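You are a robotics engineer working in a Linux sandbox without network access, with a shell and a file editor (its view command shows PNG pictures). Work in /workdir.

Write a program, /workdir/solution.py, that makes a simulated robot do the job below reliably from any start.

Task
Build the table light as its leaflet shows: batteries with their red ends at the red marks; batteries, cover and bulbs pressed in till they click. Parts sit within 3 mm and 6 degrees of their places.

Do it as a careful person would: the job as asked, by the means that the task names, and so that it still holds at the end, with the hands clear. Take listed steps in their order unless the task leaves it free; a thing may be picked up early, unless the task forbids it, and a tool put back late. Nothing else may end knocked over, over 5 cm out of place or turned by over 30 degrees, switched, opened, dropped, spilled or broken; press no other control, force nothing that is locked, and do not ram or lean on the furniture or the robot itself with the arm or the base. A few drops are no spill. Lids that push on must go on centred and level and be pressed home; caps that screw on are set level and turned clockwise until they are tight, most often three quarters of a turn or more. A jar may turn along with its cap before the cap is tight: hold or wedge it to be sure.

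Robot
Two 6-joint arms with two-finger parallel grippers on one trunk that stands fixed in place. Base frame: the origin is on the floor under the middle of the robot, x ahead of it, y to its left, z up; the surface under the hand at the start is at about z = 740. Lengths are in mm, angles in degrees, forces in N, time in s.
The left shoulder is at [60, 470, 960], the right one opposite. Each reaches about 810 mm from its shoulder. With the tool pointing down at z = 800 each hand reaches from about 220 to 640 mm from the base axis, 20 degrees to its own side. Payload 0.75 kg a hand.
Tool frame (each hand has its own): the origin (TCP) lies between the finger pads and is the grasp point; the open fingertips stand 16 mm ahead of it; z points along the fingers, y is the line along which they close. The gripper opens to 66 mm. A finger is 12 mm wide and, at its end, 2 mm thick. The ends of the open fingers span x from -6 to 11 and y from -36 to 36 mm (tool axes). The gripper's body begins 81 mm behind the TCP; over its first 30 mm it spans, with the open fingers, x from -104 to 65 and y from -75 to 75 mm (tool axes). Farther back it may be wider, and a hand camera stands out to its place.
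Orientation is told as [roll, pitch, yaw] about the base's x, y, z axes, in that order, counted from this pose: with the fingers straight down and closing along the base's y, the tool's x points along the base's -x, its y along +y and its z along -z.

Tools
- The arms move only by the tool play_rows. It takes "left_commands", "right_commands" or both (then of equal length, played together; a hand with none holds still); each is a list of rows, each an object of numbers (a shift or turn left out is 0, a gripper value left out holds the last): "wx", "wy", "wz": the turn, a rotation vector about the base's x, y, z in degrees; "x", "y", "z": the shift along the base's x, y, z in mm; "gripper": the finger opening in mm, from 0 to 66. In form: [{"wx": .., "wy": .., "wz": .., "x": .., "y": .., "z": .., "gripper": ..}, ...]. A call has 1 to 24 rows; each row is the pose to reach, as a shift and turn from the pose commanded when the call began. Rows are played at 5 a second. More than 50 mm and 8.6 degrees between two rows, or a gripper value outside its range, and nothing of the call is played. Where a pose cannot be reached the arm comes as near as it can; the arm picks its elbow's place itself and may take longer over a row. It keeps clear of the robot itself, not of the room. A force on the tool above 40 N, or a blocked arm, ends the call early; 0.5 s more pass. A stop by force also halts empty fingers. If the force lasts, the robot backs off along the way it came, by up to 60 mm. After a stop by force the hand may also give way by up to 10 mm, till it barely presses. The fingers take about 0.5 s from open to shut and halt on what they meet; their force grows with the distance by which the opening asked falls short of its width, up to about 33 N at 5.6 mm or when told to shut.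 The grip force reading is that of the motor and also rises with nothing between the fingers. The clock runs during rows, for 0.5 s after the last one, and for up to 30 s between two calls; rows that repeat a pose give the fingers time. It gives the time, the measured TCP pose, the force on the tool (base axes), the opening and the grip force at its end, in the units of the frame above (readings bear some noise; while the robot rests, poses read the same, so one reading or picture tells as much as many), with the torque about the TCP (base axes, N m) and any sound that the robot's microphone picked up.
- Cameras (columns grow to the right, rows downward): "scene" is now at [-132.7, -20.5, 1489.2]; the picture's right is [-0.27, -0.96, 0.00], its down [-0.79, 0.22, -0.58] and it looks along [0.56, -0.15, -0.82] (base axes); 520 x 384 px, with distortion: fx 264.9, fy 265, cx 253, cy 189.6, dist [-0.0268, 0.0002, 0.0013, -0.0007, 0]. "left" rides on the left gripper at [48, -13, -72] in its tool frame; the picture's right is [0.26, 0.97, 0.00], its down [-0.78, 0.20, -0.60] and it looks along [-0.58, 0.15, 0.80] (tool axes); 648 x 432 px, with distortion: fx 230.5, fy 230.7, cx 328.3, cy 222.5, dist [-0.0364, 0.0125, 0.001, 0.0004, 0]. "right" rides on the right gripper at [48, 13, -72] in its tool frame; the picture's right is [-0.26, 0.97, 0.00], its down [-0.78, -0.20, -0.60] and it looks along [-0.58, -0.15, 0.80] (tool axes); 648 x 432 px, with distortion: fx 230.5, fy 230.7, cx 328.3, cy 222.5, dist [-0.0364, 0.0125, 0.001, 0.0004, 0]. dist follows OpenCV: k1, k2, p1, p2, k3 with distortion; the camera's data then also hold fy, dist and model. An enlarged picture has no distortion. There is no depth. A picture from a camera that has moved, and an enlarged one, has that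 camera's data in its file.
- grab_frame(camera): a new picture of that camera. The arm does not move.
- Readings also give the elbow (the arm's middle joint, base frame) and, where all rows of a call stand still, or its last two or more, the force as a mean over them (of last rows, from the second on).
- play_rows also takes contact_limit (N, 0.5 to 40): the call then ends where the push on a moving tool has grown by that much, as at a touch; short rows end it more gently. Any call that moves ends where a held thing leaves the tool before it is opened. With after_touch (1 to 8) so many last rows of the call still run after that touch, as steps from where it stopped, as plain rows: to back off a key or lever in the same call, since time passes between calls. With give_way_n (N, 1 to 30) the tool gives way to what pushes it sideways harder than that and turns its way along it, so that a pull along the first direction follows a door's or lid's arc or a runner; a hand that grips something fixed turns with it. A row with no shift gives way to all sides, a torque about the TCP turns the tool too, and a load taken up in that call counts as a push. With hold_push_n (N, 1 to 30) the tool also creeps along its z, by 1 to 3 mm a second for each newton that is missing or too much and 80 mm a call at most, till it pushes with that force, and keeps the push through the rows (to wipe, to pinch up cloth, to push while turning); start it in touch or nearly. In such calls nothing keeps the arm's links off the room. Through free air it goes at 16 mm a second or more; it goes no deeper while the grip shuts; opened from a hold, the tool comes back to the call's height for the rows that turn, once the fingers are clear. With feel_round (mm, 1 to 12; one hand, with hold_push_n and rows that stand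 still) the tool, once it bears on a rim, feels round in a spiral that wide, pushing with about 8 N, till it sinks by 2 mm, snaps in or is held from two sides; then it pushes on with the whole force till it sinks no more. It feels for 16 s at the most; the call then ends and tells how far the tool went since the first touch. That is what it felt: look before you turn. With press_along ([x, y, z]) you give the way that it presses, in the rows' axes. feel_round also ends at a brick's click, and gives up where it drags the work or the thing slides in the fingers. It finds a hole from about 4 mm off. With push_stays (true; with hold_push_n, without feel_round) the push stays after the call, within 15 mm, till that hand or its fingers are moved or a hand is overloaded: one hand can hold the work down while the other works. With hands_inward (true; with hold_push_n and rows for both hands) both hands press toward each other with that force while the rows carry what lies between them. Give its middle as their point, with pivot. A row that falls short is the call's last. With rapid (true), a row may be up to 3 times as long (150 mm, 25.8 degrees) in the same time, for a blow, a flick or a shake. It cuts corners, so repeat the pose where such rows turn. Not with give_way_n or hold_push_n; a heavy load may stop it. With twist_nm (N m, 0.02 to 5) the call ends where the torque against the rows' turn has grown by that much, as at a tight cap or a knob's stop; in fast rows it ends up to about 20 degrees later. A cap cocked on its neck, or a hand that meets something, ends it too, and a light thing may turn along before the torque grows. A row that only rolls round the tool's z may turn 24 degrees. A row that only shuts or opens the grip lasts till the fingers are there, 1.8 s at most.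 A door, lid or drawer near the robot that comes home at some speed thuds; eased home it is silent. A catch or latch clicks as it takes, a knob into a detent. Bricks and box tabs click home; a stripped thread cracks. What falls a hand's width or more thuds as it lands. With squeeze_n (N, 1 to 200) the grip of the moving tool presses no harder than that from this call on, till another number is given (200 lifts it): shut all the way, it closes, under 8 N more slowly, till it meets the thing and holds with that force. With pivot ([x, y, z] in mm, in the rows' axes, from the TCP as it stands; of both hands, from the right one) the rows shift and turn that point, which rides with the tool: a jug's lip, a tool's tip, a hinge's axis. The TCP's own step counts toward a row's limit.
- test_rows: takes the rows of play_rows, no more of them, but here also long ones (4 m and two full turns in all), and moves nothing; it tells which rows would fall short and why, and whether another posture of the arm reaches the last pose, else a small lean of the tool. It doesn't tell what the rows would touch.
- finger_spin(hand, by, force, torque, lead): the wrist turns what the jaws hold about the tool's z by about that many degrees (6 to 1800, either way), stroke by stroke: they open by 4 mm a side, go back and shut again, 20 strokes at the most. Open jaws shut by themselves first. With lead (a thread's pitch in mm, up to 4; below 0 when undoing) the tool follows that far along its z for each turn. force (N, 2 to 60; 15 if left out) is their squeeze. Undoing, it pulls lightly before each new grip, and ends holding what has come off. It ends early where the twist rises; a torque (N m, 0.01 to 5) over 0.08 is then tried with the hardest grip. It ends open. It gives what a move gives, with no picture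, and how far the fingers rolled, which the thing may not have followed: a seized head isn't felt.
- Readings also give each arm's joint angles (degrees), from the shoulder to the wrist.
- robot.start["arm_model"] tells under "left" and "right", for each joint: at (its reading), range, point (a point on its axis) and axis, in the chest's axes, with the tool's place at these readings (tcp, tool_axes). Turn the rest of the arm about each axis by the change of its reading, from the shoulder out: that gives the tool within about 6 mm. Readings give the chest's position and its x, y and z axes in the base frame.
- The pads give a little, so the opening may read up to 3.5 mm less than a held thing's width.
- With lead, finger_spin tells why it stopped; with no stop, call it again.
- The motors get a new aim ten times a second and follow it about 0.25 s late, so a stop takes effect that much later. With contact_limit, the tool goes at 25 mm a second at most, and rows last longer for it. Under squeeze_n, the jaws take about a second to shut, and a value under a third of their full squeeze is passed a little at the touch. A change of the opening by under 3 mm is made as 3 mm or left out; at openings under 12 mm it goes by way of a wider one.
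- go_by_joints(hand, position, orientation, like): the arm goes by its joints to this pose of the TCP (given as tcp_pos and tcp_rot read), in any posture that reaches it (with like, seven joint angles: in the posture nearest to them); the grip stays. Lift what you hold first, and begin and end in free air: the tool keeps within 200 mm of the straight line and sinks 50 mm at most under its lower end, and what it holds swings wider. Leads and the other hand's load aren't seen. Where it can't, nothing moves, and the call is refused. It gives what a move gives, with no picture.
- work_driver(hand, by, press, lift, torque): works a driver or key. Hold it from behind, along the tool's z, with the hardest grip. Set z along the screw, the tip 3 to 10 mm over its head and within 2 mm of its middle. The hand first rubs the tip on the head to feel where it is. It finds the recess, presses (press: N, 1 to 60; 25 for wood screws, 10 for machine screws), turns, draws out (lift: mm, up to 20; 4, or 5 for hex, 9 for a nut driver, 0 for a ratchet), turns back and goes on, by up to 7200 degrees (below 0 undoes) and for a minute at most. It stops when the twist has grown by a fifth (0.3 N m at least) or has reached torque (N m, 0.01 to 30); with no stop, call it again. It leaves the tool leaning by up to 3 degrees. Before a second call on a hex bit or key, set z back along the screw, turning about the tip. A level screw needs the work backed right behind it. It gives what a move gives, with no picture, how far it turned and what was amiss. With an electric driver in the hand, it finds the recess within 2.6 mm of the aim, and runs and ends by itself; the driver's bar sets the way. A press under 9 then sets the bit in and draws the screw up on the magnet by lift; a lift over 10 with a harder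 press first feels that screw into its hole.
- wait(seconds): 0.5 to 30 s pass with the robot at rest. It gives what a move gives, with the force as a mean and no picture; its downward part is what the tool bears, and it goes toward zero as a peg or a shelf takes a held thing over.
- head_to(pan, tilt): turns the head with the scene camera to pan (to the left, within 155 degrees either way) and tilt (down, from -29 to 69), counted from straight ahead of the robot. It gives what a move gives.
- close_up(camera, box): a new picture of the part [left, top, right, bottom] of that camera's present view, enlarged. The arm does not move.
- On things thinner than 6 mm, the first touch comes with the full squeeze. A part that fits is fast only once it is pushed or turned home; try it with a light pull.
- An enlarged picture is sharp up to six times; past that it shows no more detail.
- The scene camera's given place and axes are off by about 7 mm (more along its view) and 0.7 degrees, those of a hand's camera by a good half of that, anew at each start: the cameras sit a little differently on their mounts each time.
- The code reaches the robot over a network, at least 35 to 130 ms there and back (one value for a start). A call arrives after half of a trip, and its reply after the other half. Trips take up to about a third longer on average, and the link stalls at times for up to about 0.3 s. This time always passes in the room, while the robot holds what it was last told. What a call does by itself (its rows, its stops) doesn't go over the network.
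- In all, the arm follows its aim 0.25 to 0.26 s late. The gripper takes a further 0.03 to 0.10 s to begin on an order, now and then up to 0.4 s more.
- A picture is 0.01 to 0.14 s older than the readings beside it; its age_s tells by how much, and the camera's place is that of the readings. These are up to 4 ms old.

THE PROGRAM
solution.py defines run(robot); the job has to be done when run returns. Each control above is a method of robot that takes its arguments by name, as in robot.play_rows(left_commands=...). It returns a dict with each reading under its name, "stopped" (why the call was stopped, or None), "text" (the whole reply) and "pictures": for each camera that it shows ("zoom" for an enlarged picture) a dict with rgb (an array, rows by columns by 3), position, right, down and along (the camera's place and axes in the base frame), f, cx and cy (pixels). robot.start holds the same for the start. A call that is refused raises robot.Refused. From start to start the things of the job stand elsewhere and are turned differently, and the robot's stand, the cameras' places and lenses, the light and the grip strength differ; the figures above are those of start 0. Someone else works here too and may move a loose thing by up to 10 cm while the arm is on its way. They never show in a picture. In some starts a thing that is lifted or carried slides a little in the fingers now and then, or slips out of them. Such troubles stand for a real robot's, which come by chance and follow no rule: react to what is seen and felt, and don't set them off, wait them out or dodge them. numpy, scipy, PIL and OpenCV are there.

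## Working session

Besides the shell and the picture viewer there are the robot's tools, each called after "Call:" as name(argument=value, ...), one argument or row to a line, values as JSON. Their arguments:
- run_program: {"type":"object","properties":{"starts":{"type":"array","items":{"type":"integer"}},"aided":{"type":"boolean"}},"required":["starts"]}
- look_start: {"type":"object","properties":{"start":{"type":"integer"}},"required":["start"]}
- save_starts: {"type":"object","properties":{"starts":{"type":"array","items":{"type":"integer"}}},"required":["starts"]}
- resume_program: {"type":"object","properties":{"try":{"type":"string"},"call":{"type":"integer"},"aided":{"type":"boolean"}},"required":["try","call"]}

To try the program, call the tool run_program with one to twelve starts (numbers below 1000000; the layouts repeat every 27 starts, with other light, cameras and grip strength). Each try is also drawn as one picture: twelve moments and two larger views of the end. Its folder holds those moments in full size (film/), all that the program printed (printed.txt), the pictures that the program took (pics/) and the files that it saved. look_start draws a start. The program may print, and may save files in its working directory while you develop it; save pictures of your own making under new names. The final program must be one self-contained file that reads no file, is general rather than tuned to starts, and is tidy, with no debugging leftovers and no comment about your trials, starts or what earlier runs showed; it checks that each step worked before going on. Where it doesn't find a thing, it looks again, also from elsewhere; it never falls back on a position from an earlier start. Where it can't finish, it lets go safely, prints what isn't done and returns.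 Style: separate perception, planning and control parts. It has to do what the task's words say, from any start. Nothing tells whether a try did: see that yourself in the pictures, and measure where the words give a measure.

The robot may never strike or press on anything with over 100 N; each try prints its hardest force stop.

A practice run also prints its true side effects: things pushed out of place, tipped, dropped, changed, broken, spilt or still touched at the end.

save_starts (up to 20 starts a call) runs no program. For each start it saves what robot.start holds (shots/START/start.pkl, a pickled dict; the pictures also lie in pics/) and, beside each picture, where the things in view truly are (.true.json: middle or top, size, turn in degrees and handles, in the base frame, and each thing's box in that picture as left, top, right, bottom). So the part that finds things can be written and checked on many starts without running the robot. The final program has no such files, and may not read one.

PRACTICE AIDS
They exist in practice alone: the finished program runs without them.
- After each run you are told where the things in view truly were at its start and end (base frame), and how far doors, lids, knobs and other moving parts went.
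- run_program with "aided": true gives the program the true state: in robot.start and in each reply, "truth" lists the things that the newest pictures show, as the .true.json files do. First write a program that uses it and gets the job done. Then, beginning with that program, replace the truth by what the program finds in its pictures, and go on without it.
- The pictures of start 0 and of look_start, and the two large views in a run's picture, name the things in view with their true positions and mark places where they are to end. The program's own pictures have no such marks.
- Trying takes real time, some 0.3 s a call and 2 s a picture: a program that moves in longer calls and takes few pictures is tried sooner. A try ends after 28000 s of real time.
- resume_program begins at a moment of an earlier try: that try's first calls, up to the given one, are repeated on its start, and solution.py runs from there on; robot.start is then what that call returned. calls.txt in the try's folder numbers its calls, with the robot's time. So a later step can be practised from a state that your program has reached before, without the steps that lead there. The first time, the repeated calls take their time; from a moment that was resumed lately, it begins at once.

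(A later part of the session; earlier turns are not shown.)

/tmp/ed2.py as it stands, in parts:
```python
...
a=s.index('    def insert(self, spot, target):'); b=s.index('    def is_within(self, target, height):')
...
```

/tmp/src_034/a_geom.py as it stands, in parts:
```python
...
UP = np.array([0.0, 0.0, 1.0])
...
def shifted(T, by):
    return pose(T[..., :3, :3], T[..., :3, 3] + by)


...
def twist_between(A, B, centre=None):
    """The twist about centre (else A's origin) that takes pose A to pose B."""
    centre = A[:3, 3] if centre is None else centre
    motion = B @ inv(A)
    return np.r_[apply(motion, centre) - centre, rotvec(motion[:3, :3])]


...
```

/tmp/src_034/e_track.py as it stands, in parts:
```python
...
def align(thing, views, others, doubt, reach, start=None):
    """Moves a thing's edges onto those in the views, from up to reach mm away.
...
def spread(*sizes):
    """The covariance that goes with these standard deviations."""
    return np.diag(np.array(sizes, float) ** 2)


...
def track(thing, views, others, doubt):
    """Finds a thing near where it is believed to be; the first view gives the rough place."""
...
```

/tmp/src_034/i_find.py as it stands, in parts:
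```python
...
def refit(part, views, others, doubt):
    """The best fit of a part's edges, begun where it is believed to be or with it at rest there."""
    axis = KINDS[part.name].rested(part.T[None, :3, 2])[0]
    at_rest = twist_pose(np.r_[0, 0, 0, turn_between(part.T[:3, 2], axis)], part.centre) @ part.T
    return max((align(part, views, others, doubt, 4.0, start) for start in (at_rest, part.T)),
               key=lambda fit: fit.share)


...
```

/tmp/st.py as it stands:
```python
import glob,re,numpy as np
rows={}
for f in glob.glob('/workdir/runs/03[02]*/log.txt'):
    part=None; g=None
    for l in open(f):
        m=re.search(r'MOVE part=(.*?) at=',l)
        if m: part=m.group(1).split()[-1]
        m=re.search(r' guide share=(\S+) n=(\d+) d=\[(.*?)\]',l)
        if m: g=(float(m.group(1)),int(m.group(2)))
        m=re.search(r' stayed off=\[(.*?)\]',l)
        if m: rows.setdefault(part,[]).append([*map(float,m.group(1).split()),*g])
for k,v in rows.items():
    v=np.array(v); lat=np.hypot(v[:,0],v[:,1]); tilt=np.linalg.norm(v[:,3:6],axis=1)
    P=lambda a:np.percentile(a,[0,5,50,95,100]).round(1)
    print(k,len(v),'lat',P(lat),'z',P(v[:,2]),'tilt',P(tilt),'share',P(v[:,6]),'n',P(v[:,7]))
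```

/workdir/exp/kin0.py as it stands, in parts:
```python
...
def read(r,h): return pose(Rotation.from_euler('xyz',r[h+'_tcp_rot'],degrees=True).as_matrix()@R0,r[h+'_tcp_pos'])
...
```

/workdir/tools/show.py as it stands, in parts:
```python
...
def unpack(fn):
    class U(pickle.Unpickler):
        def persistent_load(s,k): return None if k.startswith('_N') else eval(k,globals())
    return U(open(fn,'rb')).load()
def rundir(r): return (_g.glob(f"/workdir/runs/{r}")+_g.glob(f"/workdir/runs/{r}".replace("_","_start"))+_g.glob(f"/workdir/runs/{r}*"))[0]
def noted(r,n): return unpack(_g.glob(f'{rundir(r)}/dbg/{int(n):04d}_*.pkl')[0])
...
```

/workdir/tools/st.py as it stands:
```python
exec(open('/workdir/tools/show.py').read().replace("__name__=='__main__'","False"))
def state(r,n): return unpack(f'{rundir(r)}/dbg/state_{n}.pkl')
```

```bash
cd /workdir; ctx(){ for n in $(grep -E "$2" runs/034_start$1/log.txt | cut -d' ' -f1 | head -${5:-1}); do echo "== $1 @$n"; awk -v b=$((n-$3)) -v c=$((n+$4)) '$1>=b && $1<=c' runs/034_start$1/log.txt | grep -vE " (close|travel|tour) " | cut -c1-120; done; }; ctx 49 thud 5 4 4; ctx 56 "gave way" 5 9; ctx 98 "gave way" 5 9
```

```text
== 49 @heard:
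== 49 @780
775 c672 929s enter N=5.00 miss=[-0.6 1.8 0.7 -1.1 -2.4 -0.2] f=[-4.9 5.5 3.4] click=0
776 c673 930s press N=5.18 miss=[1.1 0.5 0.3 -1.6 -2.4 0.3] f=[-4.3 4.8 6.2] click=0 w=13.70
777 c674 932s press N=11.65 miss=[1.6 0.7 -0.2 -1.7 -2.6 0.2] f=[-3.4 4.0 11.8] click=0 w=13.70
778 c675 933s press N=17.09 miss=[1.8 1.0 -0.8 -1.9 -2.6 0.7] f=[6.4 -6.2 17.7] click=0 w=13.70
779 c676 934s STOP why=stopped in row 3 (left hand): the held thing left the tool; the commanded pose is now the measure
780 c676 934s heard what=thud, thud
781 c677 936s TROUBLE why=bulb: it slipped out of the fingers
782 c691 943s base share=0.82 place=[443.4 -55.6 91.7]
== 56 @558
553 c482 650s top N=8.00 off=[-0.3 -0.1 -1.9] f=[-0.2 -1.6 10.4] click=0 w=5.80
554 c483 652s top N=20.00 off=[0.1 1.0 -2.8] f=[-1.0 1.4 23.3] click=0 w=6.40
555 c484 653s top N=29.00 off=[0.2 0.6 -3.3] f=[0.5 -2.3 32.8] click=0 w=7.00
557 c489 658s loose share=0.57 n=114 like=0.40
558 c489 658s TROUBLE why=bulb: it gave way under the fingers
559 c500 662s base share=0.82 place=[419.7 21.9 -176]
560 c500 662s checkfree name=bulb share=0.46 n=118
561 c500 662s checkfree name=bulb share=0.74 n=114
562 c500 662s MOVE part=bulb at=[421 -6.0 866] arm=right cost=0.75 to=[421 -6.0 844] seat=True
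565 c502 676s loose share=0.94 n=106 like=0.48
566 c502 676s inspect d=[-1.0 -0.1 -0.0 0.4 0.5 -0.0] over=0.00 grip=[0.0 -10.0 0.0] w=15.00 open=27.00 cost=0.95
== 98 @521
516 c456 607s top N=8.00 off=[0.9 1.0 -3.3] f=[0.0 -1.0 9.0] click=0 w=6.00
517 c457 608s top N=20.00 off=[1.2 1.4 -5.0] f=[-0.1 2.9 22.9] click=0 w=7.20
518 c458 610s top N=29.00 off=[1.4 1.2 -6.0] f=[-0.3 0.9 31.7] click=0 w=8.00
520 c463 615s loose share=0.47 n=117 like=0.35
521 c463 615s TROUBLE why=bulb: it gave way under the fingers
522 c474 619s base share=0.81 place=[363.8 7.4 -175.1]
523 c474 619s checkfree name=bulb share=0.77 n=114
524 c474 619s MOVE part=bulb at=[365 -21 866] arm=right cost=0.67 to=[365 -21 844] seat=True
527 c476 633s loose share=0.92 n=106 like=0.30
528 c476 633s inspect d=[-0.1 0.1 -0.2 -0.1 0.2 0.0] over=0.00 grip=[0.0 -10.0 0.0] w=15.00 open=27.00 cost=0.70bash: heard:: arithmetic syntax error in expression (error token is ":")
```

```bash
cd /workdir; rg(){ echo "== $1"; awk -v b=$2 -v c=$3 '$1>=b && $1<=c' runs/034_start$1/log.txt | grep -vE " (close|travel|tour) " | cut -c1-120; }; rg 49 764 774;  rg 49 783 800; grep -n thud runs/034_start49/log.txt; for s in 56 49 51 94 64 98; do grep -B2 -E "TROUBLE why=(stem|base): not found" runs/034_start$s/log.txt | grep -E "guide|loose|dragfrom" | sed "s/^/$s /" | cut -c1-110; done; W=375 python3 tools/show.py 034_56 557 034_98 520 034_49 769 782
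```

```text
== 49
771 c668 921s lined miss=[-1.7 -3.3 16.5 -2.2 -2.9 -0.3] f=[0.3 1.0 2.1] q=[50 71.6 12.7 32.1 66.7 -39.6]
773 c670 923s enter N=3.00 miss=[-2.1 -3.6 6.4 -2.2 -2.5 0.1] f=[5.7 -5.9 5.4] click=0
774 c671 925s enter N=7.00 miss=[-3.3 -2.3 6.5 -1.8 -2.5 -0.5] f=[-3.0 4.6 7.1] click=0
== 49
786 c693 948s search missing={'red shade': 1} doubtful=yellow[ 667. -366.]0.53 bulb[396.  76.]0.54 bulb[424. 385.]0.39 b
799 c703 961s search missing={} doubtful=yellow[ 667. -366.]0.53 bulb[396.  76.]0.54 bulb[423. 384.]0.51 bulb[ 419. -350
800 c703 961s MOVE part=bulb at=[419 -350 755] arm=right cost=1.64 to=[415 -56 844] seat=True
382:heard: thud, thud
384:780 c676 934s heard what=thud, thud
56 709 c610 826s guide share=0.00 n=0 d=[0.0 -0.0 0.0 0.0 0.0 0.0]
56 716 c624 842s guide share=0.00 n=0 d=[-0.0 -0.0 0.0 0.0 0.0 0.0]
56 722 c638 858s guide share=0.00 n=0 d=[0.0 0.0 0.0 0.0 0.0 0.0]
49 434 c377 537s loose share=0.13 n=209 like=0.17
49 437 c379 539s loose share=0.16 n=201 like=0.16
51 251 c255 347s loose share=0.22 n=161 like=0.12
51 254 c257 348s loose share=0.18 n=165 like=0.13
94 288 c267 353s loose share=0.17 n=161 like=0.24
94 291 c269 354s loose share=0.26 n=175 like=0.18
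64 74 c63 122s dragfrom share=0.12 d=[0.2 0.9 -1.3 -0.1 0.3 0.6] at=[438.6 -116.9 -1.1] to=[354 -61.2 -16.1]
98 54 c50 96s dragfrom share=0.13 d=[-2.3 -0.7 -0.2 0.0 0.0 -0.5] at=[459 -64.6 171.4] to=[378 -7.8 171.4]Traceback (most recent call last):
  File "/workdir/tools/show.py", line 13, in <module>
    D=noted(r,n); v=D['view']; v.rgb=np.clip((v.rgb/255.)**.75*265,0,255).astype(np.uint8)
  File "/workdir/tools/show.py", line 8, in noted
    def noted(r,n): return unpack(_g.glob(f'{rundir(r)}/dbg/{int(n):04d}_*.pkl')[0])
                                  ~~~~~~~~~~~~~~~~~~~~~~~~~~~~~~~~~~~~~~~~~~~~~~^^^
IndexError: list index out of range
```

View /workdir/v/a.png

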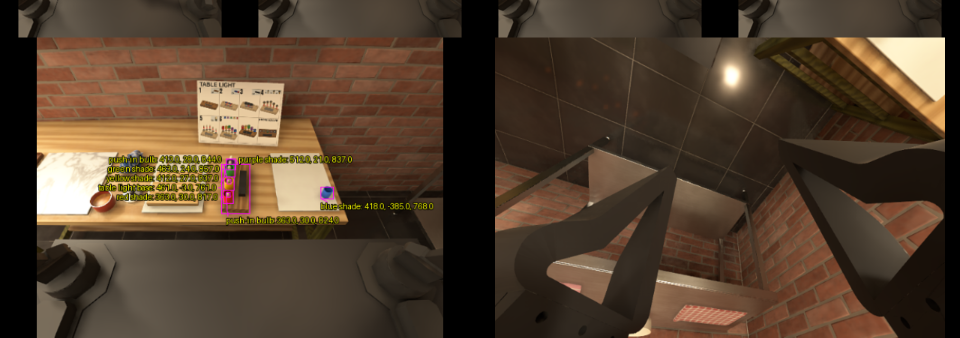

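```bash
cd /workdir; awk '$1>=715 && $1<=772' runs/034_start49/log.txt | grep -vE " (tour) " | cut -c1-140; grep -E "MOVE|TROUBLE" runs/034_start56/log.txt | awk '$1>=680 && $1<=760' | cut -c1-120;  W=375 python3 tools/show.py 034_56 557 709 034_98 520 54 034_64 74 034_49 782
```

```text
715 c617 862s press N=16.96 miss=[-0.1 1.3 1.7 1.7 0.8 -0.1] f=[-3.5 3.6 16.3] click=0 w=13.70
717 c619 863s held share=0.86 n=70 d=[0.3 -0.0 0.1 0.6 5.8 -0.3] w=13.70
718 c619 863s guide share=0.83 n=64 d=[0.1 -0.2 0.8 0.4 0.3 -0.0]
719 c619 863s seated off=[-0.4 3.9 2.2 6.5 1.5 -0.0] home=False f=[6.2 -8.1 0.7] slid=0.00 lowest=1.95
721 c622 866s loose share=0.86 n=106 like=0.92
722 c622 866s topfrom d=[-0.2 -0.3 -0.8] point=[10.6 0.0 10.0] turn=[-16.0 -0.7 0.3] z=[0.0 -0.8 -0.5]
727 c627 873s close k=4 off=[0.6 0.9 0.8]
728 c628 874s top N=8.00 off=[-0.6 1.5 -5.2] f=[-1.5 -0.4 8.9] click=0 w=5.90
729 c629 876s top N=20.00 off=[-0.4 1.1 -6.8] f=[1.6 -3.6 21.7] click=0 w=6.70
730 c630 877s top N=29.00 off=[-1.1 0.1 -7.0] f=[-5.0 2.3 31.3] click=0 w=6.70
732 c635 882s loose share=0.92 n=106 like=0.87
742 c645 894s close k=8 off=[-4.8 5.1 -10.6]
752 c654 905s close k=8 off=[-7.7 1.3 1.7]
753 c655 906s grip miss=[-6.9 1.1 10.1 -0.0 -0.4 -0.2] width=14.40 f=[-2.7 3.4 0.3] ff=26.60
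755 c656 906s held share=0.62 n=80 d=[-5.8 0.2 -1.7 -4.2 -2.6 1.5] w=14.40
756 c656 906s guide share=0.87 n=105 d=[0.0 0.6 0.3 -0.1 0.1 -0.0]
757 c656 906s retaken off=[-3.5 -2.3 6.5 4.6 -4.8 -0.0] pressed=True
759 c658 908s held share=0.76 n=84 d=[0.2 -0.2 -0.7 -2.6 -0.1 1.4] w=14.10
760 c658 908s guide share=0.82 n=139 d=[0.4 0.0 0.3 -0.3 0.3 -0.0]
762 c660 910s held share=0.90 n=82 d=[0.8 -0.6 -1.7 -0.9 -1.2 1.1] w=14.10
763 c660 910s guide share=0.77 n=115 d=[-0.0 0.1 0.5 -0.3 0.0 -0.0]
770 c668 921s close k=6 off=[-1.7 -3.3 6.5]
771 c668 921s lined miss=[-1.7 -3.3 16.5 -2.2 -2.9 -0.3] f=[0.3 1.0 2.1] q=[50 71.6 12.7 32.1 66.7 -39.6]
687 c596 799s MOVE part=bulb at=[307 320 756] arm=left cost=2.75 to=[370 -10.0 824] seat=True
710 c610 826s TROUBLE why=stem: not found where it was
717 c624 842s TROUBLE why=stem: not found where it was
723 c638 858s TROUBLE why=stem: not found where it was
749 c655 877s MOVE part=bulb at=[490 216 769] arm=left cost=0.54 to=[371 -10.0 824] seat=True
```

View /workdir/v/a.png

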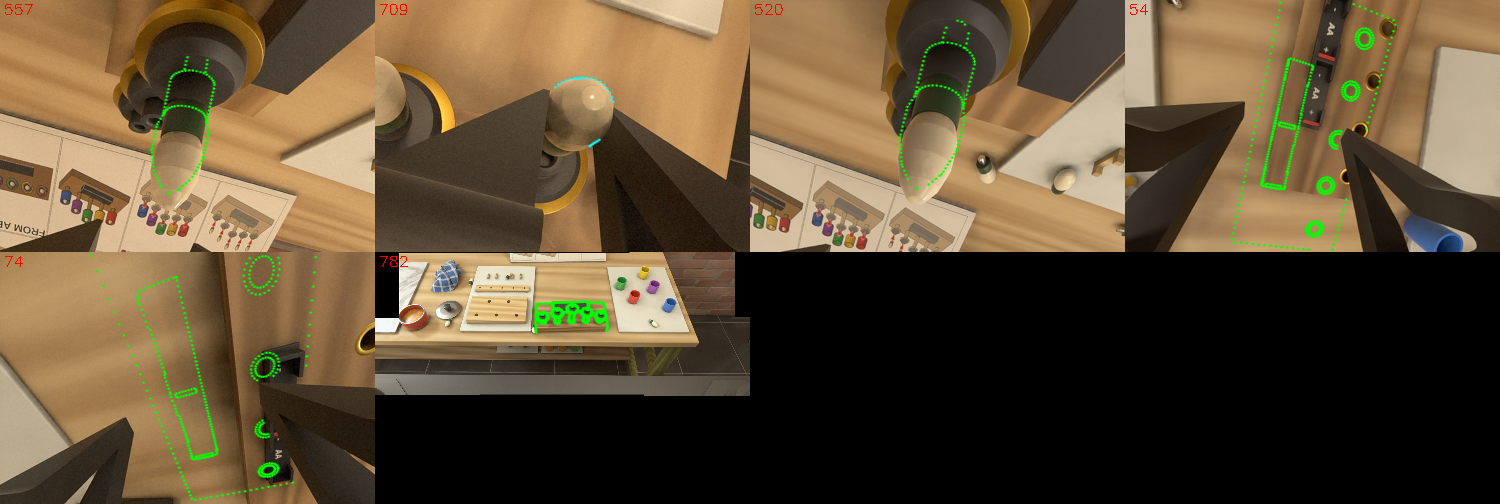

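```bash
cd /workdir; awk '$1>=690 && $1<=714' runs/034_start49/log.txt | grep -E "MOVE|lined|inspect|guide|enter" | cut -c1-150; grep -n "^def refit" -A22 src/i_find.py; grep -n "^def track" -A22 src/e_track.py; grep -n "^def align" -A48 src/e_track.py
```

```text
695 c603 841s guide share=0.92 n=131 d=[-0.2 0.0 0.8 -0.0 0.5 -0.0]
701 c606 848s guide share=0.73 n=102 d=[-0.2 0.0 0.5 -0.2 -0.0 -0.0]
704 c608 850s guide share=0.79 n=110 d=[-0.3 0.1 0.6 -0.3 0.1 -0.0]
709 c611 854s lined miss=[0.1 -0.2 9.9 1.5 0.5 -0.3] f=[-4.9 5.8 -0.1] q=[51.2 64.3 29 30.3 55 -44.5]
711 c613 856s enter N=3.00 miss=[0.4 0.5 8.5 1.7 0.4 -0.3] f=[4.2 -4.0 0.4] click=0
712 c614 858s enter N=7.00 miss=[-1.4 2.3 2.5 2.3 0.9 -0.5] f=[-6.9 8.6 3.0] click=0
190:def refit(part, views, others, doubt):
191-    """The best fit of a part's edges, begun where it is believed to be or with it at rest there."""
192-    axis = KINDS[part.name].rested(part.T[None, :3, 2])[0]
193-    at_rest = twist_pose(np.r_[0, 0, 0, turn_between(part.T[:3, 2], axis)], part.centre) @ part.T
194-    return max((align(part, views, others, doubt, 4.0, start) for start in (at_rest, part.T)),
195-               key=lambda fit: fit.share)
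196-
197-
198-class Search:
199-    """Looks for loose parts in a set of views."""
200-
201-    def __init__(self, bench, views):
202-        self.bench, self.chance = bench, np.random.default_rng(0)
203-        scenery = (bench.tray, bench.base, bench.leaflet)
204-        self.paintings = [Painting(view, *bench.swatches(), scenery) for view in views]
205-        for painting in self.paintings:
206-            painting.blank(bench.base, bench.base.shape.solids[1:])
207-            for part in bench.parts:
208-                painting.blank(part)
209-
210-    def find(self, kind, wanted):
211-        """Adds up to so many parts of the kind to the bench, and gives them."""
212-        found, doubtful = [], []
234:def track(thing, views, others, doubt):
235-    """Finds a thing near where it is believed to be; the first view gives the rough place."""
236-    sight = unit(thing.centre - views[0].eye)
237-    across = np.eye(3) - np.outer(sight, sight)
238-    radius = 2.5 * np.sqrt(np.linalg.eigvalsh(across @ doubt[:3, :3] @ across)[-1])
239-    swing = np.radians(2 * np.sqrt(np.linalg.eigvalsh(doubt[3:, 3:])[-1])) * thing.reach
240-    blur = max(radius / 12, 0.8)
241-    start = slide_pose(views[0], thing, thing.T, others, radius, blur)[1] if radius > 3 else None
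242-    return align(thing, views, others, doubt, max(3.0, 2 * blur, min(swing / 2, 9.0)), start)
166:def align(thing, views, others, doubt, reach, start=None):
167-    """Moves a thing's edges onto those in the views, from up to reach mm away.
168-    Doubt is the covariance of its twist about its centre; start is a better first guess."""
169-    centre, prior = thing.centre, np.linalg.inv(doubt)
170-    twist = np.zeros(6) if start is None else twist_between(thing.T, start, centre)
171-    finest = max(0.6, 2.0 / max(view.scale(centre) for view in views))
172-    rounds = 1 + int(np.ceil(np.log(max(reach / finest, 1.0)) / 0.5))
173-    info, share, count = np.zeros((6, 6)), 0.0, 0
174-    for span in [*np.geomspace(max(reach, finest), finest, rounds), finest]:
175-        T = twist_pose(twist, centre) @ thing.T
176-        seen = [(view, visible_edges(view, thing.shape, T, others)) for view in views]
177-        terms = [edge_terms(view, rows, span, centre + twist[:3]) for view, rows in seen if len(rows)]
178-        if not terms:
179-            return Fit(thing.T, centre, np.zeros((6, 6)), 0.0, 0)
180-        J, offset, merit = (np.concatenate(part) for part in zip(*terms))
181-        step = np.zeros(6)
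182-        for width in (1.0, 0.6, 0.4, 0.35):
183-            weight = 2.5 * merit / (1 + ((offset - J @ step) / width) ** 2) ** 2
184-            info = J.T @ (weight[:, None] * J)
185-            step = np.linalg.solve(info + prior, J.T @ (weight * offset) - prior @ twist)
186-        twist = np.r_[twist[:3] + step[:3], rotvec(rot(step[3:]) @ rot(twist[3:]))]
187-        count = len(offset)
188-        share = float(np.mean((merit > 0) & (np.abs(offset - J @ step) < 0.65)))
189-    return Fit(twist_pose(twist, centre) @ thing.T, centre + twist[:3], info, share, count)
190-
191-
192-def spread(*sizes):
193-    """The covariance that goes with these standard deviations."""
194-    return np.diag(np.array(sizes, float) ** 2)
195-
196-
197-def slide(view, rows, radius, blur, most=150):
198-    """Tries the edge samples at all shifts within radius pixels, on the picture blurred by so
199-    many pixels. Gives the best score (about 0 to 1) and its shift."""
200-    if len(rows) < 12:
201-        return 0.0, np.zeros(2)
202-    rows = rows[::1 + len(rows) // most]
203-    pixels, normal = edge_pixels(view, rows)
204-    lo = np.clip(pixels.min(axis=0) - radius - 4 * blur, 0, view.size - 8).astype(int)
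205-    hi = np.clip(pixels.max(axis=0) + radius + 4 * blur, lo + 8, view.size).astype(int)
206-    shrink = max(1, int(blur / 1.5))
207-    part = cv2.resize(view.blurred()[lo[1]:hi[1], lo[0]:hi[0]], None, fx=1 / shrink, fy=1 / shrink,
208-                      interpolation=cv2.INTER_AREA)
209-    part = cv2.GaussianBlur(np.log(part + BLACK_LEVEL), (0, 0), 0.85 * blur / shrink)
210-    k = int(np.ceil(radius / blur))
211-    shifts = np.mgrid[-k:k + 1, -k:k + 1].reshape(2, -1).T * blur
212-    shifts = shifts[np.linalg.norm(shifts, axis=1) <= radius + 0.5 * blur]
213-    places = (pixels[:, None] + shifts - lo + 0.5) / shrink - 0.5
214-    dx, dy = (sample(cv2.Sobel(part, cv2.CV_32F, *order, scale=0.375 * blur / shrink), places)
```

```bash
cd /workdir; cat > /tmp/a.py <<'E'
exec(open('/workdir/tools/st.py').read())
def trial(r,n,ghost=None):
    D=noted(r,n); v=D['view']; p=D['things'][0]; o=D['others']; T0=p.T if ghost is None else ghost; out=[]
    for dz in (0,3,-3):
        p.T=shifted(T0,dz*UP); f=track(p,[v],o,spread(4,4,2,6,6,6)); p.T=f.T; f=refit(p,[v],o,spread(2,2,1.5,5,5,5))
        out.append(f'{f.share:.2f}/{f.count} '+str(twist_between(T0,f.T,p.centre).round(1)))
    print(r,n,*out,sep='\n   ')
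trial('034_56',557); trial('034_98',520)
for r,n in (('034_56',557),('034_98',520)):
    A=[x for x in sorted(_g.glob(rundir(r)+'/dbg/*_loose.pkl')) if int(x.split('/')[-1][:4])<n][-1]; a=unpack(A); d=noted(r,n)
    print(A[-14:],a['d'],twist_between(a['view'].T,d['view'].T).round(1),twist_between(a['things'][0].T,d['things'][0].T).round(1))
E
python3 /tmp/a.py
```

```text
034_56
   557
   0.61/112 [ 0.8  0.3 -0.6 -0.6 -0.4  0.1]
   0.57/114 [-1.2 -0.4  0.8  0.8 -0.2 -0.1]
   0.59/110 [ 1.8  0.5 -1.3  0.5 -2.1 -0. ]
034_98
   520
   0.50/112 [ 1.2  0.2 -1.1 -1.  -3.2  0.2]
   0.43/118 [-2.1 -0.1  1.8 -0.6 -0.8  0.1]
   0.57/111 [ 3.1  0.5 -2.7 -1.7 -2.6  0.3]
0548_loose.pkl {'share': 0.9444444444444444, 'n': 108, 'like': np.float32(0.72761273)} [-1.2 -2.2  1.6 -0.2  0.2 -0.3] [-6.1 -1.8 -3.5  0.7  0.1 -0.1]
0511_loose.pkl {'share': 0.4406779661016949, 'n': 118, 'like': np.float32(0.32185572)} [-0.7 -2.4  4.6 -0.7 -0.2 -0. ] [-0.2 -0.8 -0.4 -2.5  2.3  0.3]
```

```bash
cd /workdir; cat > /tmp/a.py <<'E'
exec(open('/workdir/tools/st.py').read())
import re
for f in sorted(_g.glob('/workdir/runs/034_start*/log.txt')):
    L=[l.split() for l in open(f) if re.match(r'\d+ c',l)]; r=f.split('/')[-2]; T0=None; on=False
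    for l in L:
        if l[3]=='held': hn=l[0]
        if l[3]=='seated': on=True
        if l[3] in('MOVE','TROUBLE','retaken','lined','stayed'): on=False
        if l[3]=='loose' and on:
            D=noted(r,l[0]); v=D['view']; p=D['things'][0]; o=D['others']
            if p.name not in('bulb','battery'): continue
            T0=noted(r,hn)['things'][0].T; p.T=T0
            g=align(p,[v],o,spread(4,4,2,6,6,6),4.0); p.T=g.T; g=refit(p,[v],o,spread(2,2,1.5,5,5,5))
            if min(g.share,D['d']['share'])<.8: print(r,l[0],p.name,'now %.2f'%D['d']['share'],'direct %.2f'%g.share,twist_between(T0,g.T,p.centre).round(1))
E
python3 /tmp/a.py
```

```text
034_start56 557 bulb now 0.57 direct 0.89 [-1.8  2.4 -0.1 -0.9 -3.4  0.1]
034_start94 187 battery now 0.89 direct 0.27 [-1.  -0.5  0.9 -0.2  0.5 -2.1]
034_start98 511 bulb now 0.44 direct 0.92 [ 1.5  0.9 -0.3  0.3 -1.  -0. ]
034_start98 520 bulb now 0.47 direct 0.91 [ 0.8  0.9 -0.2 -0.1 -1.5  0. ]
```

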